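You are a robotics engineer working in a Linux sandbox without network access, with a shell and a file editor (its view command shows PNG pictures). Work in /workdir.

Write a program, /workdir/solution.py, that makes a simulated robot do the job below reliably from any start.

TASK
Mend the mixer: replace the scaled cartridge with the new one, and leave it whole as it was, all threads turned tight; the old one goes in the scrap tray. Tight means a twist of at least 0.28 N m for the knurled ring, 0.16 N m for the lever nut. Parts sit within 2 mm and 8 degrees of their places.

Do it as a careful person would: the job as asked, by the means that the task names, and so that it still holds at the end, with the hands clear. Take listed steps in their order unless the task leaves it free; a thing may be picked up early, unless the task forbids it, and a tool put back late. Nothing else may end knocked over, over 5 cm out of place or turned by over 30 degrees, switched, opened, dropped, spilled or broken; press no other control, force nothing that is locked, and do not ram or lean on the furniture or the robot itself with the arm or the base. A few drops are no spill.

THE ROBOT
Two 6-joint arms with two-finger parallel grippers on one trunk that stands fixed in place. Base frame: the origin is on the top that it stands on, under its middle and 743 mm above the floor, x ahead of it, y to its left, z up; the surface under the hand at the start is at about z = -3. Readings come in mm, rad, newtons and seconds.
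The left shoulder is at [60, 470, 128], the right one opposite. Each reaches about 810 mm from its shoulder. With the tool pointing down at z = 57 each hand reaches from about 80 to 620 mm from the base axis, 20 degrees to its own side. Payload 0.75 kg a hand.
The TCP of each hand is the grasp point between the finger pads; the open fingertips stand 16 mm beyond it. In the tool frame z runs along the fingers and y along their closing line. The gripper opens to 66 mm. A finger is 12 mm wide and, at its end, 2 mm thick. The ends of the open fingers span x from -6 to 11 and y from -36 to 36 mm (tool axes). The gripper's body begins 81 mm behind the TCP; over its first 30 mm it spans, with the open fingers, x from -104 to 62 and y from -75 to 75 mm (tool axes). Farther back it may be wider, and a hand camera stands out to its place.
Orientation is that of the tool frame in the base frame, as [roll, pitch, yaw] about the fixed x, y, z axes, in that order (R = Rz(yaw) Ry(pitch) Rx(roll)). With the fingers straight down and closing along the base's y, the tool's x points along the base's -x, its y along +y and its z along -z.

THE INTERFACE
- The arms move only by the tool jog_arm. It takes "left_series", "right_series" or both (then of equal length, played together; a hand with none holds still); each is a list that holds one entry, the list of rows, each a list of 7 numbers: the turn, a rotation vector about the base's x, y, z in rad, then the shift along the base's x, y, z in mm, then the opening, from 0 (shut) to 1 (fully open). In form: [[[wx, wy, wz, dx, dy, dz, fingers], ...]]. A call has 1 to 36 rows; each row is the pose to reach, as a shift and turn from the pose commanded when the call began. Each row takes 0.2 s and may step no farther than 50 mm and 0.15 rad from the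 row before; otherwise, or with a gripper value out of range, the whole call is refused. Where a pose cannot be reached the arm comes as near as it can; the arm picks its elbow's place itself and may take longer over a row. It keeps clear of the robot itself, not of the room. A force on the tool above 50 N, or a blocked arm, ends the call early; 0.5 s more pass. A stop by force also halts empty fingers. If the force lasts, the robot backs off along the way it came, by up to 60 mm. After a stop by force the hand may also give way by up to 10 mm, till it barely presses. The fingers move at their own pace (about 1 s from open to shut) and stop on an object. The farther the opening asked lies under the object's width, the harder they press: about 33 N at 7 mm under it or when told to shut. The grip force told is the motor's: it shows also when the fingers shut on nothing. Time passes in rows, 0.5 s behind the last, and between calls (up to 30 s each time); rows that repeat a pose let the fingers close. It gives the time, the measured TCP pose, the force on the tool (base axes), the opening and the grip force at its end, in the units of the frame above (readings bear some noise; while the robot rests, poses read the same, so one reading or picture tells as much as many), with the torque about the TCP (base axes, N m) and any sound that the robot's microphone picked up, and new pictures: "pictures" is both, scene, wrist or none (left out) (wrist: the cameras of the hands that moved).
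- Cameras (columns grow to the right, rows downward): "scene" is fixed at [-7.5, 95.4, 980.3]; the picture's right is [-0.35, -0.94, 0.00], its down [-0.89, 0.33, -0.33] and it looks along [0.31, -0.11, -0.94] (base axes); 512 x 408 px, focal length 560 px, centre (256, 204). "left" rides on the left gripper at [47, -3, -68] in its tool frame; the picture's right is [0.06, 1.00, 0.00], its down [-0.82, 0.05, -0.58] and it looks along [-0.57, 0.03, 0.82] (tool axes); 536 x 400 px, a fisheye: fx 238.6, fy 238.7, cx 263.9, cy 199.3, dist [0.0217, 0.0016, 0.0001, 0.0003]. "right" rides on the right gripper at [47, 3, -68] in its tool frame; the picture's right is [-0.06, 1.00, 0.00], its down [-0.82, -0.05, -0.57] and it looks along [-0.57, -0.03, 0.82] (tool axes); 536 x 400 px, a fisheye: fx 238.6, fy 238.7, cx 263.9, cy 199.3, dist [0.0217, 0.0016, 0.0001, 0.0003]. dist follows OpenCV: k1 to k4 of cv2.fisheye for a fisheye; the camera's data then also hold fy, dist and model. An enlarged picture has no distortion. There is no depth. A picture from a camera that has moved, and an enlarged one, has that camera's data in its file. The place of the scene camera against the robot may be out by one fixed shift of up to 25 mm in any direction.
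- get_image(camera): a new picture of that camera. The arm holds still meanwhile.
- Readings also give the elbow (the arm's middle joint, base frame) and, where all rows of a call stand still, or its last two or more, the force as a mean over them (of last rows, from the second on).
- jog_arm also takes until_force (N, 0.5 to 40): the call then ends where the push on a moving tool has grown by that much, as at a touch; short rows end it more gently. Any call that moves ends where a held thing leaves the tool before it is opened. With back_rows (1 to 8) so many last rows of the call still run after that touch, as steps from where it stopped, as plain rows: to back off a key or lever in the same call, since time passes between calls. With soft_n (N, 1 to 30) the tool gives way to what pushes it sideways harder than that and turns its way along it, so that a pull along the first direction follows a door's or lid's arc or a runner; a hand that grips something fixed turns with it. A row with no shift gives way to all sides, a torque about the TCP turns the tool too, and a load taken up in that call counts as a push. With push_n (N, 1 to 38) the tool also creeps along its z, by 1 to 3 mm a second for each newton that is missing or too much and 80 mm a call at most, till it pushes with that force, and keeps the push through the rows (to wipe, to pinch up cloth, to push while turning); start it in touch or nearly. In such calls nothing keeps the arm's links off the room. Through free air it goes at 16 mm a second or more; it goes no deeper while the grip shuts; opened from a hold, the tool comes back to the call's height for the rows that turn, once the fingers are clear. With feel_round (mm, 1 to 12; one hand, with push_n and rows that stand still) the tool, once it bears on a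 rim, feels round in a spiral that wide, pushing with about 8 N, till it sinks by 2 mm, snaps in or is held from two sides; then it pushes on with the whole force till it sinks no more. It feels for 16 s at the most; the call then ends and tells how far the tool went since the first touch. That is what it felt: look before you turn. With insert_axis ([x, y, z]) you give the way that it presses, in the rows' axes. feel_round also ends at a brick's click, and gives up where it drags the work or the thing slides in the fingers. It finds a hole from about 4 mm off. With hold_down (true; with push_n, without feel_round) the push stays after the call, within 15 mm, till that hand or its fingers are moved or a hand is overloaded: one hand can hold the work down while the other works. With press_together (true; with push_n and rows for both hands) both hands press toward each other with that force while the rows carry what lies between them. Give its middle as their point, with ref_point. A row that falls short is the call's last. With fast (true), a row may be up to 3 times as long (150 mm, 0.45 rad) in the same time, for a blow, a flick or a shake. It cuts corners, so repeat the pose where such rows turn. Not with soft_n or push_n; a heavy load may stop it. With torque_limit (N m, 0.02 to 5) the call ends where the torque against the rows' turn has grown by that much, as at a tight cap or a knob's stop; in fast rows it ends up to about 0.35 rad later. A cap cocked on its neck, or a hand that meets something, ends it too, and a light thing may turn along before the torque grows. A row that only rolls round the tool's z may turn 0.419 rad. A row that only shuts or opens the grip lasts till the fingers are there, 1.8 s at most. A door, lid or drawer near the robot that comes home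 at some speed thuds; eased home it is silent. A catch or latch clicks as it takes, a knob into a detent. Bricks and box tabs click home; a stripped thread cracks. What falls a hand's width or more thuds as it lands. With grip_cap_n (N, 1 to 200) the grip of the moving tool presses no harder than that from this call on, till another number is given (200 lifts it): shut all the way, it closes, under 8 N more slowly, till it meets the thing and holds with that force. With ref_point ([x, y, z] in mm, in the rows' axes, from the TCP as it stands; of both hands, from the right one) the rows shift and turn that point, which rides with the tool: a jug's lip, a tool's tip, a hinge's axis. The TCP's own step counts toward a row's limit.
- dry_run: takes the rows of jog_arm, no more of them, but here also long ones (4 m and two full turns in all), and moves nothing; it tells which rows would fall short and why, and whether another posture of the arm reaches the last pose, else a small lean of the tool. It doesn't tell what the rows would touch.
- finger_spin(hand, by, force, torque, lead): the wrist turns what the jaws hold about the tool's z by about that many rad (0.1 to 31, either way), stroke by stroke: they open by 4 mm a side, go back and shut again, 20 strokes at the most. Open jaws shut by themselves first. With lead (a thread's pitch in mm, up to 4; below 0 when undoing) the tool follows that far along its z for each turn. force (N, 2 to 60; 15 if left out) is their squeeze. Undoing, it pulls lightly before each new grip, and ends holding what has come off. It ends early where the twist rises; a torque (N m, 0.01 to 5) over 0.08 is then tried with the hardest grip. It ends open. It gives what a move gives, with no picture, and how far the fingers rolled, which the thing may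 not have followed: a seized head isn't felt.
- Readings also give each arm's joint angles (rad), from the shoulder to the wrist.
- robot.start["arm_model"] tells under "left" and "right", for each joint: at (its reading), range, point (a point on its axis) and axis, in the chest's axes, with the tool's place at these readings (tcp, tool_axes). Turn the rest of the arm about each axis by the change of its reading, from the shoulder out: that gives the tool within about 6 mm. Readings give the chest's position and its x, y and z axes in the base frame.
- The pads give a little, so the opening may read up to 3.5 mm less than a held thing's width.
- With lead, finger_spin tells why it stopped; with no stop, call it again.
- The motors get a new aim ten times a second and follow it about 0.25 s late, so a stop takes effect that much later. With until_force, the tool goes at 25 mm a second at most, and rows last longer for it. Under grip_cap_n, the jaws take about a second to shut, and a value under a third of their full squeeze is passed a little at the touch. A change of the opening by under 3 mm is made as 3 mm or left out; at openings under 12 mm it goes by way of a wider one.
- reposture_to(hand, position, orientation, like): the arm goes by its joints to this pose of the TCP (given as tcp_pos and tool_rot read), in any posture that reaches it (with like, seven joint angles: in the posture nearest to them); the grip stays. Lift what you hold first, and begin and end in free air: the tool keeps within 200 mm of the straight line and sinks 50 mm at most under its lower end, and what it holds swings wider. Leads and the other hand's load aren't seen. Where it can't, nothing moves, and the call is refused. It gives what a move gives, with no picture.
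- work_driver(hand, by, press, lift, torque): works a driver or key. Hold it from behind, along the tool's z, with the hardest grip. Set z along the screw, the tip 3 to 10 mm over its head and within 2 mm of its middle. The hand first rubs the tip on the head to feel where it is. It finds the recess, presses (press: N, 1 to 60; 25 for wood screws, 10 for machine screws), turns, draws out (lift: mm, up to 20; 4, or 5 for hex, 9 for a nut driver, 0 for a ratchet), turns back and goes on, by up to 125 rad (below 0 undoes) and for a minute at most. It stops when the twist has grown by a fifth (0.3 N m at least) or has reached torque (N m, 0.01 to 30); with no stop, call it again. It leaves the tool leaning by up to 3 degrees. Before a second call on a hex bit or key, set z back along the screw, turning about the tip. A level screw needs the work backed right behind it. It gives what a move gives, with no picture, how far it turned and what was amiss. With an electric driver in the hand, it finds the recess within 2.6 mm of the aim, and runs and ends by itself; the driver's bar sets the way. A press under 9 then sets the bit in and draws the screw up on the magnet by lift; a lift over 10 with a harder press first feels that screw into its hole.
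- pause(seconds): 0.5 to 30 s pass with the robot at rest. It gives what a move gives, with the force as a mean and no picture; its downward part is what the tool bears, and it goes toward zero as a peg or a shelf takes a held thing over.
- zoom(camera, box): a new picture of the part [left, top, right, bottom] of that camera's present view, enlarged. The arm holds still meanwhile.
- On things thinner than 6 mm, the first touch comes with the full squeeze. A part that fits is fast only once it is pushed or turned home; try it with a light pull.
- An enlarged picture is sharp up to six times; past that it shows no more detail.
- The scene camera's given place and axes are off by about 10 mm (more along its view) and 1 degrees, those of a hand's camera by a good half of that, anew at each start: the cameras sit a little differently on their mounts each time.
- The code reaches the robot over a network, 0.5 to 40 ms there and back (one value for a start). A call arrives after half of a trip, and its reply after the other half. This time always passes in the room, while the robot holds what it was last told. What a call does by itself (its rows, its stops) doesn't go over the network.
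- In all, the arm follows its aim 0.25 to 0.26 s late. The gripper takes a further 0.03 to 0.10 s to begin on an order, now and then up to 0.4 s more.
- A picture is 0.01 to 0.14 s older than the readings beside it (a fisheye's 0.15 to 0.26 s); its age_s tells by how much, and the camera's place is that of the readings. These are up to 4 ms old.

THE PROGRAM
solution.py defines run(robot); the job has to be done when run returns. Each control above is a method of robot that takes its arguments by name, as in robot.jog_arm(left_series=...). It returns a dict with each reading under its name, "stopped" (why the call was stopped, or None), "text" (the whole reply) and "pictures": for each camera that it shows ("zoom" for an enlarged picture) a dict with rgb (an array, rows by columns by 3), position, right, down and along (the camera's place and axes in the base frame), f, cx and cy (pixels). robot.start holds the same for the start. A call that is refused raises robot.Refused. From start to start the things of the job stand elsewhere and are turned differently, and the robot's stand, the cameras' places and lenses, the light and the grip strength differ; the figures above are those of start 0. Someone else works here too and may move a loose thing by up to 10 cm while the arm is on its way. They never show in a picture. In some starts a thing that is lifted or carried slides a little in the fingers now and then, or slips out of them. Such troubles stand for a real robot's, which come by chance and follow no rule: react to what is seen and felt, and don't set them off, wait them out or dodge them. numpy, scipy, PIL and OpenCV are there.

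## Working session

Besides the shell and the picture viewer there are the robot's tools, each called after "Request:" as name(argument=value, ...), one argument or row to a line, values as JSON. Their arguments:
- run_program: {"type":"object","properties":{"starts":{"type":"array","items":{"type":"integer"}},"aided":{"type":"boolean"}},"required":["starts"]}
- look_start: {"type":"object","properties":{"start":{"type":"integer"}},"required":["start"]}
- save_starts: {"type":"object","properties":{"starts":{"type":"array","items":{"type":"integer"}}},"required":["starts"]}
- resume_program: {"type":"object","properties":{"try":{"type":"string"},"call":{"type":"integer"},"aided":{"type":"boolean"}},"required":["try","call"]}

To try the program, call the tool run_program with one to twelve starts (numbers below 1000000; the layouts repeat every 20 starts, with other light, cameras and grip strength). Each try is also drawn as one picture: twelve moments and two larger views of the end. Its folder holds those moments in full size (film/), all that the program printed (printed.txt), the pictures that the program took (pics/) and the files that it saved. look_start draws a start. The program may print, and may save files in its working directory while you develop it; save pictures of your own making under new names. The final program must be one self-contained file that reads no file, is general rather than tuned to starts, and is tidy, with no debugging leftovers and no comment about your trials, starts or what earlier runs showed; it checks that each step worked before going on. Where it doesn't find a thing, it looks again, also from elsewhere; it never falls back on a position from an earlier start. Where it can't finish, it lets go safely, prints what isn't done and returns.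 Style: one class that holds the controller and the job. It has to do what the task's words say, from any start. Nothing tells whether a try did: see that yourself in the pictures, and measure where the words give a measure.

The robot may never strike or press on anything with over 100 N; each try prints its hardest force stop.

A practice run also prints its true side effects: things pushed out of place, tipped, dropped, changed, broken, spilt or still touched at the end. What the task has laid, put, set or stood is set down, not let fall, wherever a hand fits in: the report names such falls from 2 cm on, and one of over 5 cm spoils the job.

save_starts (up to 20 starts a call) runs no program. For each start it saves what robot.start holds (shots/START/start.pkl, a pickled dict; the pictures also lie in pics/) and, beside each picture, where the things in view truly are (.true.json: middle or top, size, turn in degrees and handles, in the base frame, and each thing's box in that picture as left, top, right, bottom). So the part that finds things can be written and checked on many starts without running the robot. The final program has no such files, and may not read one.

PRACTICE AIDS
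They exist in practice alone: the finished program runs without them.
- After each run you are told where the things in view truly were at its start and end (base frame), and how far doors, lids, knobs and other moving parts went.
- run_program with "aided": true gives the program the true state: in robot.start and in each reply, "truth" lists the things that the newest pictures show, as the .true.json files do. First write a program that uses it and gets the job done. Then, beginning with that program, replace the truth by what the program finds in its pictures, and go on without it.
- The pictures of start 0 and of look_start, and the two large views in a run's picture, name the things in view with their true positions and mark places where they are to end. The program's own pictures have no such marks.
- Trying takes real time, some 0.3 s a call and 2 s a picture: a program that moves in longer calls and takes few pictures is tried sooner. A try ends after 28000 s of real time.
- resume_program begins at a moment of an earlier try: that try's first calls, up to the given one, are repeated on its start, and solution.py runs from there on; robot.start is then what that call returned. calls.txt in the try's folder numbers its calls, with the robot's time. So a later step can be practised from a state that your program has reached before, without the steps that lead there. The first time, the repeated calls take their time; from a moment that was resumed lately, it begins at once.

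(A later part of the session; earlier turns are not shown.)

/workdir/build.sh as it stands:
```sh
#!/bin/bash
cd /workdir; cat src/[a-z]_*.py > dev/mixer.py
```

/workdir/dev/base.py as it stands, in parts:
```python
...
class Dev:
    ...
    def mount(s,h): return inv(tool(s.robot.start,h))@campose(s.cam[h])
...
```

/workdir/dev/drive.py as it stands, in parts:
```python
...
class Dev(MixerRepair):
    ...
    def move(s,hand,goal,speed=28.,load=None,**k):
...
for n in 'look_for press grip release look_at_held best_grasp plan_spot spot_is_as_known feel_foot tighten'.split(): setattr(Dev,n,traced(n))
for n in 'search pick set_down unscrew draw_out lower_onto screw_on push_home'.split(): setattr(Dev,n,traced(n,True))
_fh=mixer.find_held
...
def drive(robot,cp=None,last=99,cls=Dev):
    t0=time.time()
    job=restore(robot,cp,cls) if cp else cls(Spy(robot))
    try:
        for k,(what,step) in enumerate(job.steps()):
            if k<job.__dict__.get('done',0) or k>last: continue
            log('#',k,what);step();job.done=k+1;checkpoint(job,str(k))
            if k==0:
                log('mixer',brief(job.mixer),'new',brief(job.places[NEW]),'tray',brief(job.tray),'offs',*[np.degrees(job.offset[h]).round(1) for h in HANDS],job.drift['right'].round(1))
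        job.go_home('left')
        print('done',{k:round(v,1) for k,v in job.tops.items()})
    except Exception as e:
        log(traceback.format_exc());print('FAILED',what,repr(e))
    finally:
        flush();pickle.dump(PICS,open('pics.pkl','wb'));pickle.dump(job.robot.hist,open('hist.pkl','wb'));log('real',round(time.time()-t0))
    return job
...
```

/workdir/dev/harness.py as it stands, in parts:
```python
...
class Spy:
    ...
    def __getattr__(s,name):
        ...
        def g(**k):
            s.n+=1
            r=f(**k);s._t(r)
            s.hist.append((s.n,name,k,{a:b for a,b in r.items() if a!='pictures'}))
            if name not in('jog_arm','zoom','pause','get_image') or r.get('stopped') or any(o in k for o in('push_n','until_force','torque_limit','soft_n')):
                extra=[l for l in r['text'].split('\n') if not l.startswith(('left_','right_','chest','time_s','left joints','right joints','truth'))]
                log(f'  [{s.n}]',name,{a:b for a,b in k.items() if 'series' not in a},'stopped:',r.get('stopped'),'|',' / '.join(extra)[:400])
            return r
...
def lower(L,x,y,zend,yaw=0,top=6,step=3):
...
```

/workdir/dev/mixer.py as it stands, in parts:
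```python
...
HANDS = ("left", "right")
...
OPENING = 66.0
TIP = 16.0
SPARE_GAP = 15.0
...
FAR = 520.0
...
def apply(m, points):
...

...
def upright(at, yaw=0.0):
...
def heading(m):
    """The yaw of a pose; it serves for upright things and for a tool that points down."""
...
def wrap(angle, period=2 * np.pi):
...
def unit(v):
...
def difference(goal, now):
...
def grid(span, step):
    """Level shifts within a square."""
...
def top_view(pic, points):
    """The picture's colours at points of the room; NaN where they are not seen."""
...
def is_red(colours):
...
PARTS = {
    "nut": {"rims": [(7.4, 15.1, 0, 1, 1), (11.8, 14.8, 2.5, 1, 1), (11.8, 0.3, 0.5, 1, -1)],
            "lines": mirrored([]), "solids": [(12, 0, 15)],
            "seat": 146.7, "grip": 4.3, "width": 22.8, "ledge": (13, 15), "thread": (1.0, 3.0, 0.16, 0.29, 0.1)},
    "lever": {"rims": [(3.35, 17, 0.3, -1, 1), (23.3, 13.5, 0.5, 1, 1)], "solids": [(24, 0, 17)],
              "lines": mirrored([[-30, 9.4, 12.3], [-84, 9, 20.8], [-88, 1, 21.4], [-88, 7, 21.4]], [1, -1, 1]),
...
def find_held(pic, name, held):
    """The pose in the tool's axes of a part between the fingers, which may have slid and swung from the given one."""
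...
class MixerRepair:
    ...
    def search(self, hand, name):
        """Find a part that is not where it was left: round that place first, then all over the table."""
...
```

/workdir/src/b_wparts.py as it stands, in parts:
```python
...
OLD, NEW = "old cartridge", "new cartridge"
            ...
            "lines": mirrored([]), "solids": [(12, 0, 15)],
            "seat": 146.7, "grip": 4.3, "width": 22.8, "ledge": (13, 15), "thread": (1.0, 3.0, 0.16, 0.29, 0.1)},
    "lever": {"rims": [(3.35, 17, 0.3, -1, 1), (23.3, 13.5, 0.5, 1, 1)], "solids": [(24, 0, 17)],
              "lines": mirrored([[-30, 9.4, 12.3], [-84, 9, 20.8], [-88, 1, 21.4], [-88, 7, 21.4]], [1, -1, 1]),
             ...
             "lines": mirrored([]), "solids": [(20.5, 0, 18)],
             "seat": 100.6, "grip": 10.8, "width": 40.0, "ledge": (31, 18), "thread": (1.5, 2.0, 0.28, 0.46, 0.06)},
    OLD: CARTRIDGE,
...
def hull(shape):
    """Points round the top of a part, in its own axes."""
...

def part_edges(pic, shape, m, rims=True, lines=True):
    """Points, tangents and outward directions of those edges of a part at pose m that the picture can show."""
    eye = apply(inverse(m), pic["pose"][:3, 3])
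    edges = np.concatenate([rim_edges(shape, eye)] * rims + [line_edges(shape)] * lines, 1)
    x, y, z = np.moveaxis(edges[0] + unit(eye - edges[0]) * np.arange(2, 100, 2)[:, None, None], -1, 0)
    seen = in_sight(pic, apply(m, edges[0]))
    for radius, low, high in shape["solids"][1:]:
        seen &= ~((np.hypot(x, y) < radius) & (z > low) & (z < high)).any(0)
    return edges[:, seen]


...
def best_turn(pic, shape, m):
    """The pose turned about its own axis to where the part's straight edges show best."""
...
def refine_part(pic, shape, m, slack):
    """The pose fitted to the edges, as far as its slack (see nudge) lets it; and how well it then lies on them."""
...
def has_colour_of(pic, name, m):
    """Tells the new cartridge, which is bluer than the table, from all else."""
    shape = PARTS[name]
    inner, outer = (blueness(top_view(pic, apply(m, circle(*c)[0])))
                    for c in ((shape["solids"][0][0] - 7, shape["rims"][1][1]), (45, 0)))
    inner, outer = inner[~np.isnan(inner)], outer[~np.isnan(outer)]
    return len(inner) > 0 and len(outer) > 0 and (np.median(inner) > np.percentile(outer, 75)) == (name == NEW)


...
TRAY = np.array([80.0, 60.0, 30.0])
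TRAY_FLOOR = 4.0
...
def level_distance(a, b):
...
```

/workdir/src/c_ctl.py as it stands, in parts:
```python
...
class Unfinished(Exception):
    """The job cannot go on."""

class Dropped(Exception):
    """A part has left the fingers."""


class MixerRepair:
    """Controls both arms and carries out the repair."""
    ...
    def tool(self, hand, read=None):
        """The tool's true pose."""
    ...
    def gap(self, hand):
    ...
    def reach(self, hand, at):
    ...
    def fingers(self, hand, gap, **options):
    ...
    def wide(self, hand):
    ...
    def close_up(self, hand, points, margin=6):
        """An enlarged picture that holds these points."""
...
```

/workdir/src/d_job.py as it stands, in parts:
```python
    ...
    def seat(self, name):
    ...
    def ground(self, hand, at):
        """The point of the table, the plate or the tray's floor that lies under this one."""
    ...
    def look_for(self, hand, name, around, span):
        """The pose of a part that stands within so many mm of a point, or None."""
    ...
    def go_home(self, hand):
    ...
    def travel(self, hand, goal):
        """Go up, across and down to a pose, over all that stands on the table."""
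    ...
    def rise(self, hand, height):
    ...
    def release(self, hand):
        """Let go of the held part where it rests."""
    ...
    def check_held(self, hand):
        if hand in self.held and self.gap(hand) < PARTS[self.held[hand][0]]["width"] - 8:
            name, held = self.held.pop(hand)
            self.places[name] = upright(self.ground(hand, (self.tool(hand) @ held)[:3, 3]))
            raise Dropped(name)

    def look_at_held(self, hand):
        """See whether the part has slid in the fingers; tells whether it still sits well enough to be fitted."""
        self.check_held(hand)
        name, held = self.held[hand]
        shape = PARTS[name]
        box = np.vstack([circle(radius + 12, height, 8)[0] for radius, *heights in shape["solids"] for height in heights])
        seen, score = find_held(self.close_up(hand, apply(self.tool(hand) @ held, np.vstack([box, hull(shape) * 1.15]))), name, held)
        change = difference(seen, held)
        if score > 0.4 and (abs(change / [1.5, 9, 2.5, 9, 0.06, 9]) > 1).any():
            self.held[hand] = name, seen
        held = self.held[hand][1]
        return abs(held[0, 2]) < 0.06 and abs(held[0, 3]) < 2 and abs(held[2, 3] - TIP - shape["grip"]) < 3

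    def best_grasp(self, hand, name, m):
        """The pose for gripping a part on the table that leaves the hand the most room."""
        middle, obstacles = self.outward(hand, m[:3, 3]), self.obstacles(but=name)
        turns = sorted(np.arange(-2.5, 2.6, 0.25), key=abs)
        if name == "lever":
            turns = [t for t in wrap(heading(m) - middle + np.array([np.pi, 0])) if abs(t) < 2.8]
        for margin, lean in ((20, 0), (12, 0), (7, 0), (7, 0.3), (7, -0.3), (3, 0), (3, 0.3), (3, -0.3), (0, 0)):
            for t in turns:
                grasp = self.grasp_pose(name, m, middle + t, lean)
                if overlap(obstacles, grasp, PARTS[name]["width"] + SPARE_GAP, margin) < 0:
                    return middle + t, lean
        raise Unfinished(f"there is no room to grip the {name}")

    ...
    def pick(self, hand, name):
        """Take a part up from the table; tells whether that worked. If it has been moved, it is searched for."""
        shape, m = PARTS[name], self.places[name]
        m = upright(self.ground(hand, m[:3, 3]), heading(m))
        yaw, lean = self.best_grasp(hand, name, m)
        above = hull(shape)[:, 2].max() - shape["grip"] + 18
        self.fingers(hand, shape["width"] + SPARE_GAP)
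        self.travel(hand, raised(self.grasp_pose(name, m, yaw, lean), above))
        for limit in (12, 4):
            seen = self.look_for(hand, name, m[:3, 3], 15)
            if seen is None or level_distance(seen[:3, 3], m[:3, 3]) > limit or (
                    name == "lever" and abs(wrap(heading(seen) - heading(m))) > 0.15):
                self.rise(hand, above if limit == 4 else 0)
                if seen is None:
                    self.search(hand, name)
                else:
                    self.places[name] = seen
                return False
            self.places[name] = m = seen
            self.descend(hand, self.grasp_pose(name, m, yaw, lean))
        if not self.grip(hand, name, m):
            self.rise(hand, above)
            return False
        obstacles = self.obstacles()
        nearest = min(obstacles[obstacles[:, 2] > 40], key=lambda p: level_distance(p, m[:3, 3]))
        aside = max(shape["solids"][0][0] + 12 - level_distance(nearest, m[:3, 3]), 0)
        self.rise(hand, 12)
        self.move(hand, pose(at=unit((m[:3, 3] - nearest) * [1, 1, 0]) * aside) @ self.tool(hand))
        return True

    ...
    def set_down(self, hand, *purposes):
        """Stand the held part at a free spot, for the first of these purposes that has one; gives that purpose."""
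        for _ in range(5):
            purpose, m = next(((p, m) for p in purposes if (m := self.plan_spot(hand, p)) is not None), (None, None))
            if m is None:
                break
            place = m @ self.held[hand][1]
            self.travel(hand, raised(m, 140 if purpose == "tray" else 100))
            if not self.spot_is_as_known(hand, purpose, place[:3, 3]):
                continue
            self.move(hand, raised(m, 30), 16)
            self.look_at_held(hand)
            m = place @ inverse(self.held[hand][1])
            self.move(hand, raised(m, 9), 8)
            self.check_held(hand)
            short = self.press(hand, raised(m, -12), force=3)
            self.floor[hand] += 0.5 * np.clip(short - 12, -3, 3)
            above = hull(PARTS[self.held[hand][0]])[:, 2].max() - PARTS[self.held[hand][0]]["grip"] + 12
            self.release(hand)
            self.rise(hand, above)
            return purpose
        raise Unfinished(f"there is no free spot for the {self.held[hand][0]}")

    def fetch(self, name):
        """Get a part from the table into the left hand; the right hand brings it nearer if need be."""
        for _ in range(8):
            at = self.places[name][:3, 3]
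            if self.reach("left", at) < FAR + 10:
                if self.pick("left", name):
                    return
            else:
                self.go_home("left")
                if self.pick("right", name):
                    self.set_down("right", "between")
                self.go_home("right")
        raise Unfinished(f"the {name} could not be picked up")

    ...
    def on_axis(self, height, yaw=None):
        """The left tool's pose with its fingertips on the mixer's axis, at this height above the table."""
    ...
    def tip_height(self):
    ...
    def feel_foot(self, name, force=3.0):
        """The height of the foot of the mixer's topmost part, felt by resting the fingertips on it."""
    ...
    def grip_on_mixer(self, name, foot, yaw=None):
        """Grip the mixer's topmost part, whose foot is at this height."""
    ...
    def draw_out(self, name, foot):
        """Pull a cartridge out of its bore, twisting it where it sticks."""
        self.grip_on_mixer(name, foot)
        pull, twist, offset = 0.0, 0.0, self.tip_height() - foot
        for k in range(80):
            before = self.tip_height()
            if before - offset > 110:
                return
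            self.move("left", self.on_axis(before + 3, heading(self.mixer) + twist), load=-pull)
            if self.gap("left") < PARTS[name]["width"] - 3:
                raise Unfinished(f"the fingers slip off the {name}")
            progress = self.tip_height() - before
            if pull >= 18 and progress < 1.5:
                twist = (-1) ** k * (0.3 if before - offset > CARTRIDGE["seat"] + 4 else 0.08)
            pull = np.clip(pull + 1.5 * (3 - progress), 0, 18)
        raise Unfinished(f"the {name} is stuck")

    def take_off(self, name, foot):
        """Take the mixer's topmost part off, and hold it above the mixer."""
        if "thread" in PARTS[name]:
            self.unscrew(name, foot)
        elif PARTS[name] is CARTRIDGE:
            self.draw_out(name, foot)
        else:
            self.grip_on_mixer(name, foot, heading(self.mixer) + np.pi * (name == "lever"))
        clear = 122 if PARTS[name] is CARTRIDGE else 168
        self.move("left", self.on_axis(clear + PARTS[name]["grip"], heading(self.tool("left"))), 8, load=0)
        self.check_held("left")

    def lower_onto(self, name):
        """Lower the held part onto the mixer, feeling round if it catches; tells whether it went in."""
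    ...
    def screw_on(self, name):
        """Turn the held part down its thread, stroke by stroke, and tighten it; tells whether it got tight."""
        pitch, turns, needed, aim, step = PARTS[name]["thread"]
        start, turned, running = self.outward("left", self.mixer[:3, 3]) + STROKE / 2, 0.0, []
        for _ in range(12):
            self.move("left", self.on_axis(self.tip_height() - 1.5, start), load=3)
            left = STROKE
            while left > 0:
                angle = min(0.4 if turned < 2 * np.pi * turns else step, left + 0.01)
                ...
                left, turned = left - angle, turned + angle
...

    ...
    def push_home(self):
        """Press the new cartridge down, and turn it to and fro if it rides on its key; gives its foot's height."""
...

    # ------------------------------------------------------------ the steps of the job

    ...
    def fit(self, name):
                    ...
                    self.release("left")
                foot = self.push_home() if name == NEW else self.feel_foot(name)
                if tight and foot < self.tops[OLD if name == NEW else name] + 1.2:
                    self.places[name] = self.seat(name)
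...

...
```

```bash
cd /workdir && grep -n "^[0-9]* left \(1[5-9]\|2[0-9]\|30\) " runs/035_start0/moves.txt | cut -c1-150 | tail -22; python3 - <<'E'
import pickle
for r in('031','032'):
  H=pickle.load(open(f'/workdir/runs/{r}_start0/hist.pkl','rb'))
  print(H[5][3].keys())
  for n,name,k,rep in H:
    ex=[l for l in rep['text'].split('\n') if not l.startswith(('left_','right_','chest','time_s','left joints','right joints','truth')) and l.strip()]
    if name=='jog_arm' and ex and ex!=['done']: print(n,str(ex)[:200]) if 'sound' in str(ex).lower() or 'hear' in str(ex).lower() or 'short' in str(ex) else 0
print(H[5][3]['text'][:900])
E
```

```text
58:957 left 17 tip [ -0.3  -0.2 128.5] tilt [-0.2 -0.3] yaw -0.1 gap 25.0 grip 0.0 F [-2.7, 4.2, 21.1] Tz -0.03
59:958 left 20 tip [ -0.3  -0.4 128.3] tilt [-0.4 -0. ] yaw 0.3 gap 25.0 grip 0.2 F [0.4, -0.4, 26.7] Tz -0.05
60:959 left 20 tip [ -0.2  -0.3 128.3] tilt [-0.2 -0.3] yaw -0.2 gap 25.0 grip 0.2 F [-1.7, 1.6, 24.9] Tz 0.0
72:975 left 15 tip [ -0.3  -0.3 128.5] tilt [-0.2 -0.1] yaw -0.3 gap 25.2 grip 0.3 F [-1.1, 3.1, 21.3] Tz 0.01
73:976 left 20 tip [ -0.5  -0.1 127.7] tilt [-0.1 -0.1] yaw -0.1 gap 25.2 grip 0.7 F [2.2, -2.5, 27.4] Tz -0.07
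74:977 left 24 tip [ -0.5  -0.1 127.6] tilt [-0.1 -0.1] yaw -0.1 gap 25.2 grip 1.2 F [1.6, -3.3, 38.3] Tz -0.03
75:978 left 29 tip [ -0.4  -0.1 127.6] tilt [-0.1 -0.1] yaw -0.1 gap 25.2 grip 0.7 F [3.0, -6.4, 44.9] Tz -0.04
76:979 left 30 tip [ -0.5  -0.2 127.6] tilt [-0.1 -0.1] yaw -0.1 gap 25.2 grip 0.7 F [1.2, -3.0, 44.0] Tz -0.02
77:980 left 30 tip [ -0.5  -0.1 127.6] tilt [-0.1 -0.1] yaw -0.1 gap 25.2 grip 1.3 F [3.6, -5.5, 44.3] Tz -0.1
dict_keys(['stopped', 'text', 'time_s', 'left_tcp_pos', 'left_tool_rot', 'left_ft_force', 'left_mean force', 'left_torque', 'left_finger_gap', 'left_grip_force', 'left_joint angles', 'left_elbow', 'right_tcp_pos', 'right_tool_rot', 'right_ft_force', 'right_mean force', 'right_torque', 'right_finger_gap', 'right_grip_force', 'right_joint angles', 'right_elbow', 'chest position', 'chest axes', 'truth'])
260 ['heard: pop']
dict_keys(['stopped', 'text', 'time_s', 'left_tcp_pos', 'left_tool_rot', 'left_ft_force', 'left_mean force', 'left_torque', 'left_finger_gap', 'left_grip_force', 'left_joint angles', 'left_elbow', 'right_tcp_pos', 'right_tool_rot', 'right_ft_force', 'right_mean force', 'right_torque', 'right_finger_gap', 'right_grip_force', 'right_joint angles', 'right_elbow', 'chest position', 'chest axes', 'truth'])
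time_s: 576.2
left_tcp_pos: [110.5, -5.3, 85.2]
left_tool_rot: [-3.095, -0.03, 2.756]
left_ft_force: [-0.8, -1.4, 2.0]
left_mean force: [0.24, -1.34, 2.37]
left_torque: [0.2, 0.04, 0.02]
left_finger_gap: 24.8
left_grip_force: 33.6
left_joint angles: [1.445, 0.456, 0.0, 1.408, 0.052, 1.253, 1.042]
left_elbow: [83.1, 285.8, 371.0]
right_tcp_pos: [274.0, -475.4, 301.4]
right_tool_rot: [3.124, 0.004, 3.063]
right_ft_force: [0.0, -0.1, -2.3]
right_mean force: [-0.45, 0.16, -2.65]
right_torque: [-0.05, -0.15, 0.0]
right_finger_gap: 65.5
right_grip_force: 0.0
right_joint angles: [-0.042, -0.449, 0.0, 1.761, 0.017, 1.827, 0.04]
right_elbow: [-17.1, -466.9, 424.2]
chest position: [-0.0, 0.1, 128.0]
chest axes: [[1.0, 0.0, 0.0], [0.0, 1.0, 0.0], [0.0, 0.0, 1.0]]
```

```bash
cd /workdir && python3 - <<'E'
p='src/b_wparts.py';s=open(p).read()
s=s.replace('(1.0, 3.0, 0.16','(1.0, 3.7, 0.16').replace('(1.5, 2.0, 0.28','(1.5, 2.75, 0.28')
open(p,'w').write(s)
p='src/d_job.py';s=open(p).read()
s=s.replace('''                foot = self.push_home() if name == NEW else self.feel_foot(name)
                if tight and foot < self.tops[OLD if name == NEW else name] + 1.2:''','''                foot = self.push_home() if name == NEW else self.feel_foot(name, 30 if name == "dome" else 3)
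                if tight and foot < self.tops[OLD if name == NEW else name] + (0.7 if name == "dome" else 1.2):''')
open(p,'w').write(s)
p='dev/harness.py';s=open(p).read()
s=s.replace("or r.get('stopped') or any(","or r.get('stopped') or 'heard' in r['text'] or 'short' in r['text'] or any(")
open(p,'w').write(s)
p='dev/drive.py';s=open(p).read()
s=s.replace("print('done',{k:round(v,1) for k,v in job.tops.items()})","print('done in',round(time.time()-t0))")
open(p,'w').write(s)
E
./build.sh; cat > solution.py <<'E'
import sys; sys.path.insert(0,'/workdir/dev')
from drive import *
def run(robot):
    drive(robot)
E
```

```text
(no output)
```

Request:
run_program(
  starts=[119,102,110,108,113,101],
  aided=true,
)

```text
start 119: the program ran to its end; ended at 1358 s after 1031 calls; force stops 0; side effects: none; picture: runs/036_start119/film.png
truly, at the start (base frame, mm): new cartridge middle [161.0, 93.0, 39.0], turned -85.0 degrees; mixer lever middle [241.0, 110.0, 137.0], turned -102.0 degrees; dome cover middle [273.0, 103.0, 115.0], turned -102.0 degrees; lever nut middle [273.0, 103.0, 150.0], turned -102.0 degrees; scrap tray top [158.0, -83.0, 0.0], turned -150.0 degrees; leaflet middle [578.0, 94.0, 129.0], turned -82.0 degrees
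truly, at the end (base frame, mm): mixer lever middle [241.0, 109.0, 137.0], turned -101.0 degrees; dome cover middle [273.0, 103.0, 115.0], turned -50.0 degrees; lever nut middle [273.0, 103.0, 150.0], turned -132.0 degrees; scaled cartridge middle [164.0, -86.0, 43.0], turned -55.0 degrees; scrap tray top [158.0, -83.0, 0.0], turned -150.0 degrees
done in 1680

start 102: the program ran to its end; ended at 1357 s after 1022 calls; force stops 0; side effects: none; picture: runs/036_start102/film.png
truly, at the start (base frame, mm): new cartridge middle [88.0, 28.0, 39.0], turned -6.0 degrees; mixer lever middle [270.0, 88.0, 135.0], turned -105.0 degrees; dome cover middle [302.0, 79.0, 114.0], turned -105.0 degrees; lever nut middle [302.0, 79.0, 151.0], turned -166.0 degrees; scrap tray top [277.0, -187.0, 0.0], turned -95.0 degrees; scrap tray middle [277.0, -187.0, 11.0], turned -95.0 degrees; leaflet middle [555.0, 94.0, 128.0], turned -94.0 degrees
truly, at the end (base frame, mm): new cartridge middle [301.0, 79.0, 109.0], turned -105.0 degrees; mixer lever middle [269.0, 88.0, 137.0], turned -105.0 degrees; knurled ring middle [302.0, 79.0, 106.0], turned 23.0 degrees; dome cover middle [302.0, 79.0, 114.0], turned -119.0 degrees; lever nut middle [302.0, 79.0, 150.0], turned -106.0 degrees; scaled cartridge middle [269.0, -186.0, 43.0], turned 151.0 degrees; scrap tray top [277.0, -186.0, 0.0], turned -95.0 degrees; scrap tray middle [277.0, -186.0, 11.0], turned -95.0 degrees
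done in 1687

start 110: the program ran to its end; ended at 1163 s after 896 calls; force stops 0; side effects: none; picture: runs/036_start110/film.png
truly, at the start (base frame, mm): new cartridge middle [36.0, 125.0, 37.0], turned -148.0 degrees; mixer lever middle [190.0, 214.0, 134.0], turned -76.0 degrees; dome cover middle [222.0, 222.0, 112.0], turned -76.0 degrees; lever nut middle [222.0, 222.0, 148.0], turned -76.0 degrees; scrap tray top [148.0, -37.0, -2.0], turned 92.0 degrees; leaflet middle [527.0, 332.0, 126.0], turned -93.0 degrees
truly, at the end (base frame, mm): new cartridge middle [222.0, 222.0, 107.0], turned -77.0 degrees; mixer lever middle [190.0, 215.0, 134.0], turned -77.0 degrees; knurled ring middle [222.0, 222.0, 103.0], turned -93.0 degrees; dome cover middle [222.0, 222.0, 112.0], turned -135.0 degrees; lever nut middle [222.0, 222.0, 148.0], turned -101.0 degrees; scaled cartridge middle [142.0, -2.0, 41.0], turned -169.0 degrees; scrap tray top [148.0, -37.0, -2.0], turned 92.0 degrees; leaflet middle [527.0, 332.0, 126.0], turned -93.0 degrees
done in 1458

start 108: the program ran to its end; ended at 1268 s after 966 calls; force stops 0; side effects: none; picture: runs/036_start108/film.png
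truly, at the start (base frame, mm): new cartridge middle [125.0, 25.0, 41.0], turned -89.0 degrees; mixer lever middle [191.0, 70.0, 138.0], turned -95.0 degrees; dome cover middle [223.0, 67.0, 116.0], turned -95.0 degrees; lever nut middle [223.0, 67.0, 152.0], turned 22.0 degrees; scrap tray top [274.0, -217.0, 2.0], turned -106.0 degrees; leaflet middle [520.0, 152.0, 130.0], turned -108.0 degrees; scrap tray middle [274.0, -217.0, 13.0], turned -106.0 degrees
truly, at the end (base frame, mm): new cartridge middle [223.0, 67.0, 111.0], turned -94.0 degrees; mixer lever middle [190.0, 70.0, 139.0], turned -95.0 degrees; knurled ring middle [223.0, 67.0, 108.0], turned -50.0 degrees; dome cover middle [223.0, 67.0, 116.0], turned -23.0 degrees; lever nut middle [223.0, 67.0, 152.0], turned 80.0 degrees; scaled cartridge middle [275.0, -221.0, 45.0], turned -177.0 degrees; scrap tray top [274.0, -217.0, 2.0], turned -106.0 degrees; scrap tray middle [274.0, -217.0, 13.0], turned -106.0 degrees; leaflet middle [520.0, 152.0, 130.0], turned -108.0 degrees
done in 1581

start 113: the program ran to its end; ended at 1340 s after 997 calls; force stops 0; side effects: none; picture: runs/036_start113/film.png
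truly, at the start (base frame, mm): new cartridge middle [325.0, 151.0, 42.0], turned -111.0 degrees; mixer lever middle [192.0, 145.0, 139.0], turned -92.0 degrees; dome cover middle [224.0, 144.0, 117.0], turned -92.0 degrees; lever nut middle [224.0, 144.0, 152.0], turned -92.0 degrees; scrap tray top [348.0, -108.0, 2.0], turned -65.0 degrees; leaflet middle [548.0, 231.0, 131.0], turned -96.0 degrees
truly, at the end (base frame, mm): new cartridge middle [224.0, 144.0, 112.0], turned -93.0 degrees; mixer lever middle [191.0, 146.0, 139.0], turned -94.0 degrees; dome cover middle [224.0, 144.0, 117.0], turned -27.0 degrees; lever nut middle [224.0, 144.0, 152.0], turned -118.0 degrees; scaled cartridge middle [347.0, -106.0, 46.0], turned -89.0 degrees; scrap tray top [348.0, -108.0, 2.0], turned -65.0 degrees; leaflet middle [548.0, 231.0, 131.0], turned -96.0 degrees
done in 1630

start 101: the program ran to its end; ended at 1242 s after 935 calls; force stops 0; side effects: none; picture: runs/036_start101/film.png
truly, at the start (base frame, mm): new cartridge middle [253.0, 282.0, 42.0], turned -60.0 degrees; mixer lever middle [147.0, 188.0, 137.0], turned -77.0 degrees; dome cover middle [179.0, 195.0, 117.0], turned -77.0 degrees; lever nut middle [179.0, 195.0, 154.0], turned 36.0 degrees; scrap tray top [163.0, -92.0, 2.0], turned 79.0 degrees; leaflet middle [500.0, 350.0, 131.0], turned -87.0 degrees
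truly, at the end (base frame, mm): new cartridge middle [180.0, 195.0, 112.0], turned -77.0 degrees; mixer lever middle [147.0, 189.0, 139.0], turned -79.0 degrees; knurled ring middle [179.0, 195.0, 108.0], turned -35.0 degrees; dome cover middle [179.0, 195.0, 117.0], turned -178.0 degrees; lever nut middle [179.0, 195.0, 152.0], turned 95.0 degrees; scaled cartridge middle [163.0, -94.0, 46.0], turned -149.0 degrees; scrap tray top [163.0, -92.0, 2.0], turned 79.0 degrees; leaflet middle [500.0, 350.0, 131.0], turned -87.0 degrees
done in 1529
```

```bash
cd /workdir && cat > dev/summ.py <<'E'
import sys,re,glob
for d in sorted(glob.glob(f'/workdir/runs/{sys.argv[1]}*')):
    L=open(d+'/log.txt').read().split('\n');print('==',d.split('/')[-1])
    ff={};odd=[];tw=[];heard=[];seen=[];sc=[];cands=[]
    for i,l in enumerate(L):
        if m:=re.search(r'feel_foot (\w+).* -> ([\d.]+)',l): ff.setdefault('cart' if m[1] in('old','new') else m[1],[]).append(round(float(m[2]),1))
        if m:=re.search(r'tighten ([\d.]+) -> ([\d.-]+)',l): tw.append(m[2]+'('+L[i-1].replace('rolls','').strip()+')')
        if m:=re.search(r'\[(\d+)\].*heard: (.*)',l): heard.append(m[1]+':'+m[2])
        if m:=re.search(r' cand .* ([\d.-]+)$',l): cands.append(float(m[1]))
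        if 'look_for' in l:
            if 'None' not in l and cands: sc.append(max(cands))
            else: odd.append(l.strip()[:110]+str(cands))
            cands=[]
        if 'look_at_held' in l and ('False' in l or L[i-1].split(']')[0].split('[')[-1] in l): odd.append(l.strip()[:40]+L[i-1].strip())
        elif re.search(r'-> False|> search|stopped: [^N]|Error|Unfinished|Dropped|short',l): odd.append(l.strip()[:230])
    print(' feet',ff);print(' twist',*tw,'heard',*heard,'min score',min(sc,default=0))
    for o in odd[:14]: print('   !',o)
E
python3 dev/summ.py 036; for s in 119 102 110 108 113 101; do grep -A1 "^mixer" runs/036_start$s/log.txt | head -1 | sed 's/.*offs//'; awk '/> lower_onto/{f=1;printf "%s:",$3} f&&/press/{match($0,/-> [-0-9.]+/);printf " %s",substr($0,RSTART+3,RLENGTH-3)} /\] lower_onto/{f=0;printf " | "}' runs/036_start$s/log.txt; echo; done
```

```text
== 036_start101
 feet {'nut': [145.5, 144.3], 'lever': [127.8, 127.5], 'dome': [106.0, 106.4], 'ring': [99.9, 98.8], 'cart': [67.9, 67.7]}
 twist 0.54(40 45 56 54) 0.36(14 19 23 20 21 21 28 27 33 28 33 30 40 36) heard 235:pop 667:snap min score 0.76
   ! [54] look_for left new cartridge [566.7 320.2  -1.7] 30 -> None[0.25, 0.22]
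   ! [59] look_for left new cartridge [556.5 345.9  -1.7] 30 -> None[0.22, 0.16, 0.23]
   ! [61] look_for left new cartridge [635.3 422.2  -1.7] 30 -> None[0.21]
   ! [63] look_for left new cartridge [512.8 374.7  -1.7] 30 -> None[]
   ! [198] look_at_held left -> False  held [seen [ 2.5 -0.2 17.2] pitch -6.4 dyaw -0.5 score 0.78
   ! [366] look_at_held left -> False  held [seen [-0.9  0.1 60.9] pitch -0.8 dyaw -0.8 score 0.70
   ! [485] look_for left ring [-12.7 214.7  -2.3] 15 -> None[]
   ! > search left ring
   ! [493] pick left ring -> False
   ! [711] look_at_held left -> True  held [ seen [ 1.3 -0.1 19. ] pitch -1.2 dyaw 0.1 score 0.88
== 036_start102
 feet {'nut': [145.7, 144.6], 'lever': [128.0, 128.1], 'dome': [106.5, 106.6], 'ring': [98.9, 99.0], 'cart': [68.2, 68.5]}
 twist 0.56(34 45 53 50 51 49 46 36 38 42 46 47 49 56 60) 0.33(19 19 24 29 28 27 33 26 40 33) heard 230:pop 756:snap min score 0.78
   ! [201] look_at_held left -> False  held [seen [ 1.7 -0.2 17.1] pitch -6.5 dyaw -0.7 score 0.80
   ! [462] look_at_held left -> False  held [seen [-13.4   0.4  55.3] pitch 16.9 dyaw 0.2 score 0.92
   ! [462] lower_onto new cartridge -> False
   ! [469] look_at_held left -> False  held [seen [-13.8   0.3  55.5] pitch 17.1 dyaw 0.1 score 0.92
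   ! [850] look_at_held left -> True  held [ seen [ 1.5  0.1 19.1] pitch 0.0 dyaw 0.0 score 0.86
== 036_start108
 feet {'nut': [145.6, 145.2], 'lever': [128.3, 128.7], 'dome': [107.3, 107.0], 'ring': [99.6, 99.5], 'cart': [68.9, 68.7]}
 twist 0.49(38 42 23 31 37 41 42 50 49) 0.28(23 22 27 25 23 28 23 22 14 15 19 24 27 28 32 28) heard 242:pop 709:snap min score 0.76
   ! [209] look_at_held left -> False  held [seen [ 1.7  0.  18.3] pitch -6.4 dyaw -0.6 score 0.80
   ! [521] look_at_held left -> True  held [ seen [ 0.8  0.  27. ] pitch -1.1 dyaw 0.0 score 0.86
== 036_start110
 feet {'nut': [144.7, 144.7], 'lever': [127.8, 127.5], 'dome': [106.4, 106.4], 'ring': [100.6, 99.2], 'cart': [68.2, 68.4]}
 twist 0.57(47 57 58) 0.32(28 29 30 26 28 33 32) heard 252:pop 643:snap min score 0.79
   ! [51] look_for left new cartridge [ 51.1 122.6  -5.8] 30 -> None[0.43, 0.38, 0.37]
   ! [59] look_for left new cartridge [604.8 496.6  -5.8] 30 -> None[0.16]
   ! [61] look_for left new cartridge [613.5 516.6  -5.8] 30 -> None[0.2]
   ! [655] look_for left lever [313.8 359.1  -6.3] 15 -> None[]
   ! > search left lever
   ! [663] pick left lever -> False
== 036_start113
 feet {'nut': [144.8, 144.8], 'lever': [127.9, 128.0], 'dome': [106.6, 106.8], 'ring': [99.9, 99.4], 'cart': [68.5, 68.4]}
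 twist 0.51(37 38 51 55) 0.34(18 19 24 28 31 30 34 34) heard 248:pop 695:snap min score 0.77
   ! [723] look_for left lever [372.3 239.4  -0.9] 15 -> None[]
   ! > search left lever
   ! [731] pick left lever -> False
   ! [748] look_at_held left -> False  held [seen [ 2.8 -0.  17.1] pitch -1.3 dyaw 0.1 score 0.83
   ! [748] lower_onto lever -> False
   ! [755] look_at_held left -> False  held [seen [ 3.2  0.  16.2] pitch -1.7 dyaw -0.2 score 0.88
== 036_start119
 feet {'nut': [145.2, 145.5], 'lever': [128.9, 128.8], 'dome': [107.2, 107.4], 'ring': [99.6, 99.7], 'cart': [68.7, 68.8]}
 twist 0.54(27 38 45 41 31 45 42 49 54 59) 0.32(22 22 25 28 31 32 38) heard 255:pop 758:snap min score 0.8
   ! [223] look_at_held left -> False  held [seen [ 2.6 -0.2 18.1] pitch -6.4 dyaw -0.1 score 0.81
   ! [465] look_at_held left -> False  held [seen [-14.2  -0.   54.4] pitch 17.1 dyaw 0.1 score 0.91
   ! [465] lower_onto new cartridge -> False
   ! [472] look_at_held left -> False  held [seen [-13.5  -0.2  56.5] pitch 15.1 dyaw -0.1 score 0.86
   ! [838] look_for left nut [301.4 239.   -2.8] 15 -> None[]
   ! > search left nut
   ! [846] pick left nut -> False
 [-0.   0.1  0.1 -1.9  0.4  0.7] [-0.1 -0.1 -0.2  2.8  1.6 -3.5] [15.1 -2.4  1.8]
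new: | new: 3.86 3.49 | ring: 10.33 | dome: 6.75 | lever: 6.42 | nut: 10.31 | 
 [-0.  -0.5  0.   3.3 -1.5  2.9] [-0.3 -0.  -0.1 -0.1  2.1 -1.7] [ 0.1 -5.1  0.8]
new: | new: 4.84 4.46 | ring: 8.15 | dome: 5.92 | lever: 4.91 | nut: 9.37 | 
 [-0.  -0.1  0.1  0.9 -1.  -1.1] [-0.   0.2 -0.  -1.2 -0.1  0.1] [-2.5  0.4  0.9]
new: 4.18 3.99 | ring: 8.99 | dome: 4.51 | lever: 4.21 | nut: 7.70 | 
 [-0.  -0.3  0.  -1.5  0.2  1.8] [ 0.2  0.2  0.1 -2.1  0.4  1.2] [1.3 4.1 0.8]
new: 4.43 4.32 | ring: 10.80 | dome: 4.27 | lever: 5.40 | nut: 8.91 | 
 [-0.  -0.1 -0.2  0.5  0.4  3.3] [-0.5 -0.2 -0.2  3.7  1.2 -1. ] [ 8.7 -8.1  2. ]
new: 6.04 6.04 | ring: 9.90 | dome: 3.64 | lever: | lever: 5.17 | nut: 8.72 | 
 [-0.  -0.3  0.6  2.3 -0.7 -1.9] [ 0.2  0.3  0.  -2.1 -1.9 -3.2] [-15.7   0.6  -0. ]
new: 3.84 3.84 | ring: 9.27 | dome: 3.64 | lever: 5.88 | nut: 7.89 | 
```

```bash
cd /workdir && cat > dev/heldstat.py <<'E'
from vv import *
import glob
R={}
for d in sorted(sum([glob.glob(f'/workdir/runs/{a}*') for a in sys.argv[1:]],[])):
    P=pickle.load(open(d+'/pics.pkl','rb'));last=None
    for p in P:
        pic=p['pic']
        if pic['held'] and pic.get('model')!='fisheye':
            name,h=pic['held']
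            if h[1,3]!=0: continue
            m,s=find_held(pic,name,h);c=Z*PARTS[name]['grip']*0+Z*(50 if 'cart' in name else 12)
            dd=apply(m,c)-apply(h,c);los=unit(apply(h,c)-[47,0,-68])
            R.setdefault(name,[]).append(f"{d[-3:]}/{p['n']}{p['hand'][0]} {dd@los:.1f},{dd@np.cross(Y,los):.1f},{np.degrees(m[0,2]-h[0,2]):.1f}")
for k,v in R.items(): print(k,' | '.join(v))
E
cd dev && python3 heldstat.py 036
```

```text
nut 101/159l -0.6,-0.8,1.0 | 101/765l -1.3,-0.2,-0.0 | 102/162l -0.8,-0.6,-0.0 | 102/850l -2.2,0.4,-0.0 | 108/168l -0.6,-0.6,-0.3 | 108/797l -1.0,0.1,-0.0 | 110/179l -1.3,-0.5,0.0 | 110/738l -2.0,0.1,-0.4 | 113/174l -1.2,-0.8,-0.1 | 113/836l -1.0,0.2,-0.1 | 119/179l -0.8,-0.7,0.2 | 119/870l 1.2,0.0,0.1
lever 101/198l -2.8,-1.2,-6.5 | 101/711l -2.3,0.4,-1.4 | 102/201l -3.1,-1.1,-6.3 | 102/786l -2.6,-0.4,-1.9 | 108/209l -1.9,-0.9,-5.9 | 108/733l -2.3,-0.3,-1.9 | 110/221l -1.7,-0.8,-2.0 | 110/681l -2.6,-0.2,1.8 | 113/215l -1.2,-1.3,-2.3 | 113/748l -3.3,0.1,-1.4 | 113/782l -1.6,-0.2,-1.6 | 119/223l -2.2,-1.2,-6.1 | 119/784l -0.7,-0.0,-1.9
dome 101/242l -1.1,-0.1,-0.1 | 101/656l -0.6,-0.1,-0.5 | 102/238l -1.7,-1.2,0.6 | 102/727l -0.3,-0.1,0.3 | 108/249l -0.4,-0.5,0.4 | 108/680l -2.1,-0.5,0.3 | 110/259l -0.9,-0.7,-0.3 | 110/614l -1.3,-0.1,-0.4 | 113/256l -1.0,0.2,-0.3 | 113/679l -1.9,0.4,0.1 | 119/262l -0.5,-0.1,-0.1 | 119/733l 1.1,-0.2,-0.4
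ring 101/305l -0.1,-0.5,-0.5 | 101/511l -0.1,0.0,-0.4 | 102/311l -0.7,-0.2,-0.2 | 102/569l -2.1,-0.3,-0.3 | 108/316l -0.8,-0.4,-0.9 | 108/521l 0.2,-0.1,-0.5 | 110/318l -1.1,-0.2,-0.2 | 110/470l -1.5,0.6,-0.8 | 113/327l -1.0,-0.3,-1.0 | 113/534l -0.7,0.6,-0.5 | 119/333l -0.0,-0.5,-0.4 | 119/579l 0.3,-0.5,-0.4
old cartridge 101/366l 1.8,-0.5,-0.9 | 101/401r 0.8,0.2,-0.4 | 102/376l 0.4,-1.4,-1.4 | 102/428r 0.3,-0.3,-0.2 | 108/368l -1.2,-1.3,0.1 | 108/406r 1.0,-0.2,-1.1 | 110/373l 1.9,-1.1,-1.0 | 113/381l -1.5,-1.1,0.1 | 113/422r 0.2,0.4,-0.4 | 119/392l -1.3,-1.1,-0.0 | 119/436r 0.8,-0.2,-0.7
new cartridge 101/428l 1.1,-0.0,-0.6 | 102/462l 1.0,0.5,-0.1 | 102/469l 1.3,0.5,0.2 | 102/497l 1.1,0.1,-0.7 | 108/443l 0.1,0.1,-0.0 | 110/401l 0.6,-0.4,-1.1 | 113/451l 0.4,-0.1,-0.4 | 119/465l 0.0,-0.4,0.2 | 119/472l 1.9,-0.4,-1.8 | 119/506l -0.5,-0.8,-0.5
```

```bash
cd /workdir && python3 - <<'E'
p='src/b_wparts.py';s=open(p).read()
s=s.replace("(23.3, 13.5, 0.5, 1, 1)","(23.6, 13.5, 0.5, 1, 1)")
s=s.replace('''    return len(inner) > 0 and len(outer) > 0 and (np.median(inner) > np.percentile(outer, 75)) == (name == NEW)''','''    if len(inner) == 0 or len(outer) == 0:
        return False
    return (np.median(inner) > max(np.percentile(outer, 75), 0.05)) == (name == NEW)''')
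s+='''

def tray_is_filled(pic, tray):
    """Whether something as large as a cartridge hides a part of the tray's floor."""
    cells = grid(TRAY[0], 2)
    colours = top_view(pic, apply(tray, cells[(abs(cells) < TRAY - 10).all(1)] + Z * TRAY_FLOOR))
    return (~np.isnan(colours[:, 0]) & ~is_red(colours)).sum() > 120
'''
open(p,'w').write(s)
p='src/d_job.py';s=open(p).read()
a=s.index('        change = difference(seen, held)');b=s.index('    def best_grasp')
s=s[:a]+'''        middle = Z * shape["rims"][1][1]
        sight, slide = unit(apply(held, middle) - self.mount[hand][:3, 3]), apply(seen, middle) - apply(held, middle)
        change = np.array([slide @ sight, slide @ np.cross(Y, sight), seen[0, 2] - held[0, 2]])
        if score > 0.45 and (abs(change) > [4, 1.6, 0.055]).any():
            self.held[hand], held = (name, seen), seen
        return abs(held[0, 2]) < 0.09 and abs(held[0, 3]) < 3.5 and abs(held[2, 3] - TIP - shape["grip"]) < 4

'''+s[b:]
s=s.replace('''            self.places[name] = upright(self.ground(hand, (self.tool(hand) @ held)[:3, 3]))
            raise Dropped(name)''','''            self.places[name] = upright((self.tool(hand) @ held)[:3, 3])
            raise Dropped(f"the {name} slipped out of the fingers")''')
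s=s.replace('''            if self.gap("left") < PARTS[name]["width"] - 3:
                raise Unfinished(f"the fingers slip off the {name}")
''','''            self.check_held("left")
''')
s=s.replace('''            above = hull(PARTS[self.held[hand][0]])[:, 2].max() - PARTS[self.held[hand][0]]["grip"] + 12
            self.release(hand)
            self.rise(hand, above)
            return purpose
        raise Unfinished(f"there is no free spot for the {self.held[hand][0]}")''','''            self.release(hand)
            self.rise(hand, clearance(name))
            if purpose != "tray" and self.look_for(hand, name, self.places[name][:3, 3], 15) is None:
                self.search(hand, name)
            return purpose
        raise Unfinished(f"there is no free spot for the {name}")''')
s=s.replace('''gives that purpose."""
''','''gives that purpose."""
        name = self.held[hand][0]
''')
s=s.replace('''        above = hull(shape)[:, 2].max() - shape["grip"] + 18
''','''        above = clearance(name)
''')
s=s.replace('''        for _ in range(12):
            self.move("left", self.on_axis(self.tip_height() - 1.5, start), load=3)''','''        if abs(self.held["left"][1][0, 3]) > 1.5:
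            self.release("left")
            self.grip_on_mixer(name, PARTS[name]["seat"] + 4, start)
        for _ in range(12):
            self.move("left", self.on_axis(self.tip_height() - 1.5, start), load=3)''')
a=s.index('    # ------------------------------------------------------------ the steps of the job')
s=s[:a]+'''    def recover(self, name):
        """Find a part that has slipped out of a hand; gives its foot's height if it sits on the mixer, else None."""
        at = self.places[name][:3, 3]
        hand = min(HANDS, key=lambda h: level_distance(self.tool(h)[:3, 3], at))
        self.fingers(hand, PARTS[name]["width"] + SPARE_GAP)
        if hand == "left" and level_distance(at, self.mixer[:3, 3]) < 12:
            self.rise(hand, max(172 - self.tip_height(), 0))
            foot = self.feel_foot(name)
            if foot > PARTS[name]["seat"] - 4.5:
                return foot
        self.search(hand, name)

    # ------------------------------------------------------------ the steps of the job

    def remove(self, name):
        """Take a part off the mixer and put it aside; the old cartridge stays in the hand."""
        foot = self.tops[name] = self.feel_foot(name)
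        for _ in range(6):
            try:
                self.take_off(name, foot)
                if name != OLD:
                    self.set_down("left", "aside")
                return
            except Dropped:
                if (foot := self.recover(name)) is None:
                    return
        raise Unfinished(f"the fingers keep slipping off the {name}")

    def scrap(self):
        """Take the old cartridge to the tray, by way of the table and the right hand if it is out of reach."""
        hand = "left"
        for _ in range(8):
            if hand not in self.held and self.reach(hand, self.places[OLD][:3, 3]) > FAR + 10:
                self.go_home(hand)
                hand = HANDS[hand == "left"]
            try:
                if hand in self.held or self.pick(hand, OLD):
                    in_tray = self.set_down(hand, "tray", "between") == "tray" and tray_is_filled(self.wide(hand), self.tray)
                    self.go_home(hand)
                    if in_tray:
                        return
                    hand = HANDS[hand == "left"]
            except Dropped:
                if (foot := self.recover(OLD)) is not None:
                    self.take_off(OLD, foot)
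        raise Unfinished("the old cartridge could not be brought to the tray")

    def fit(self, name):
        """Put a part on the mixer, and feel that it sits as low as it should."""
        foot, highest = None, self.tops[OLD if name == NEW else name] + (0.7 if name == "dome" else 1.2)
        for attempt in range(8):
            try:
                if foot is not None:
                    self.take_off(name, foot)
                else:
                    self.fetch(name)
                foot, tight = None, True
                if not self.lower_onto(name):
                    self.set_down("left", "aside")
                    continue
                if "thread" in PARTS[name]:
                    tight = self.screw_on(name)
                else:
                    self.release("left")
                if name == NEW:
                    foot = self.push_home()
                else:
                    foot = self.feel_foot(name, min(30 + 5 * attempt, 40) if name == "dome" else 3)
                if tight and foot < highest:
                    self.places[name] = self.seat(name)
                    return
            except Dropped:
                foot = self.recover(name)
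        raise Unfinished(f"the {name} could not be fitted")

    def inspect(self):
        """See that the lever points along the spout."""
        self.fingers("left", OPENING)
        self.travel("left", self.on_axis(215))
        pic = self.close_up("left", apply(self.seat("lever"), hull(PARTS["lever"])), 16)
        lever = refine_part(pic, PARTS["lever"], best_turn(pic, PARTS["lever"], self.seat("lever")), on_table)[0]
        if abs(wrap(heading(lever) - heading(self.mixer))) > np.radians(8):
            raise Unfinished("the lever sits askew")

    def steps(self):
        return ([("look over the table", self.survey)]
                + [(f"take off the {name}", partial(self.remove, name)) for name in ("nut", "lever", "dome", "ring", OLD)]
                + [("put the old cartridge in the tray", self.scrap)]
                + [(f"fit the {name}", partial(self.fit, name)) for name in (NEW, "ring", "dome", "lever", "nut")]
                + [("leave the lever in line with the spout", self.inspect)])

    def withdraw(self, hand):
        """Leave what the hand holds on the mixer or on the table, and take the hand out of the way."""
        if hand in self.held:
            at = self.tool(hand)[:3, 3]
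            if level_distance(at, self.mixer[:3, 3]) < 8 and self.tip_height() < 160:
                self.release(hand)
            else:
                self.set_down(hand, "aside")
        self.go_home(hand)

    def run(self):
        steps = self.steps()
        try:
            while steps:
                steps[0][1]()
                steps.pop(0)
            print("The mixer is whole again, with the new cartridge; the old one is in the scrap tray.")
        except (Unfinished, self.robot.Refused) as trouble:
            print(f"Stopped: {trouble}. Not done: {'; '.join(what for what, _ in steps)}.")
        for hand in sorted(HANDS, key=lambda hand: hand in self.held):
            try:
                self.withdraw(hand)
            except (Unfinished, self.robot.Refused) as trouble:
                print(f"The {hand} hand is not clear: {trouble}.")


def run(robot):
    MixerRepair(robot).run()
'''
s=s.replace('''            if self.reach("left", at) < FAR + 10:
                if self.pick''','''            if self.reach("left", at) < FAR + 10:
                self.go_home("right")
                if self.pick''').replace('''                    self.set_down("right", "between")
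                self.go_home("right")
''','''                    self.set_down("right", "between")
''')
open(p,'w').write(s)
p='src/b_wparts.py';s=open(p).read()
s=s.replace('''def part_edges(''','''def clearance(name):
    """How far above their grip on a standing part the fingers pass well over it."""
    return hull(PARTS[name])[:, 2].max() - PARTS[name]["grip"] + 18


def part_edges(''')
open(p,'w').write(s)
p='src/c_ctl.py';s=open(p).read()
s=s.replace("class Dropped(Exception)","class Dropped(Unfinished)")
open(p,'w').write(s)
p='dev/drive.py';s=open(p).read()
s=s.replace("job.go_home('left')","job.withdraw('left');job.withdraw('right')").replace("screw_on push_home'","screw_on push_home recover'")
open(p,'w').write(s)
E
./build.sh; python3 -c "
import sys;sys.path.insert(0,'dev');import mixer"; grep -n "def run" dev/*.py | head -3; for s in 119 102 110 108 113 101; do n=$(grep snap runs/036_start$s/log.txt | sed 's/.*\[\([0-9]*\)\].*/\1/'); grep "^$n " runs/036_start$s/moves.txt | cut -c1-140; done
```

```text
dev/mixer.py:1482:    def run(self):
dev/mixer.py:1498:def run(robot):
758 left 16 tip [  0.4  -0.1 127.8] tilt [-0.1 -0.4] yaw -0.0 gap 25.2 grip 0.0 F [1.7, -2.3, 23.3] Tz 0.02
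756 left 10 tip [  1.1   0.5 127.2] tilt [-0.1 -0.3] yaw -0.1 gap 24.9 grip 0.1 F [-0.7, 1.9, 14.1] Tz 0.0
643 left 17 tip [  0.3  -0.8 126.9] tilt [-0.3 -0.1] yaw -0.1 gap 24.8 grip 0.1 F [-0.7, 1.0, 23.6] Tz 0.04
709 left 19 tip [ -0.8   0.  127.4] tilt [-0.1 -0.2] yaw -0.0 gap 24.8 grip 0.0 F [1.3, -1.8, 25.7] Tz -0.01
695 left 4 tip [  0.8  -0.4 110.3] tilt [-0.4 -0.3] yaw -49.6 gap 46.9 grip 32.7 F [2.3, -2.5, 11.7] Tz -0.02
667 left 3 tip [ -0.3  -0.1 109.7] tilt [-0.6 -0.2] yaw -85.5 gap 46.5 grip 32.9 F [0.9, -2.5, 6.1] Tz 0.03
```

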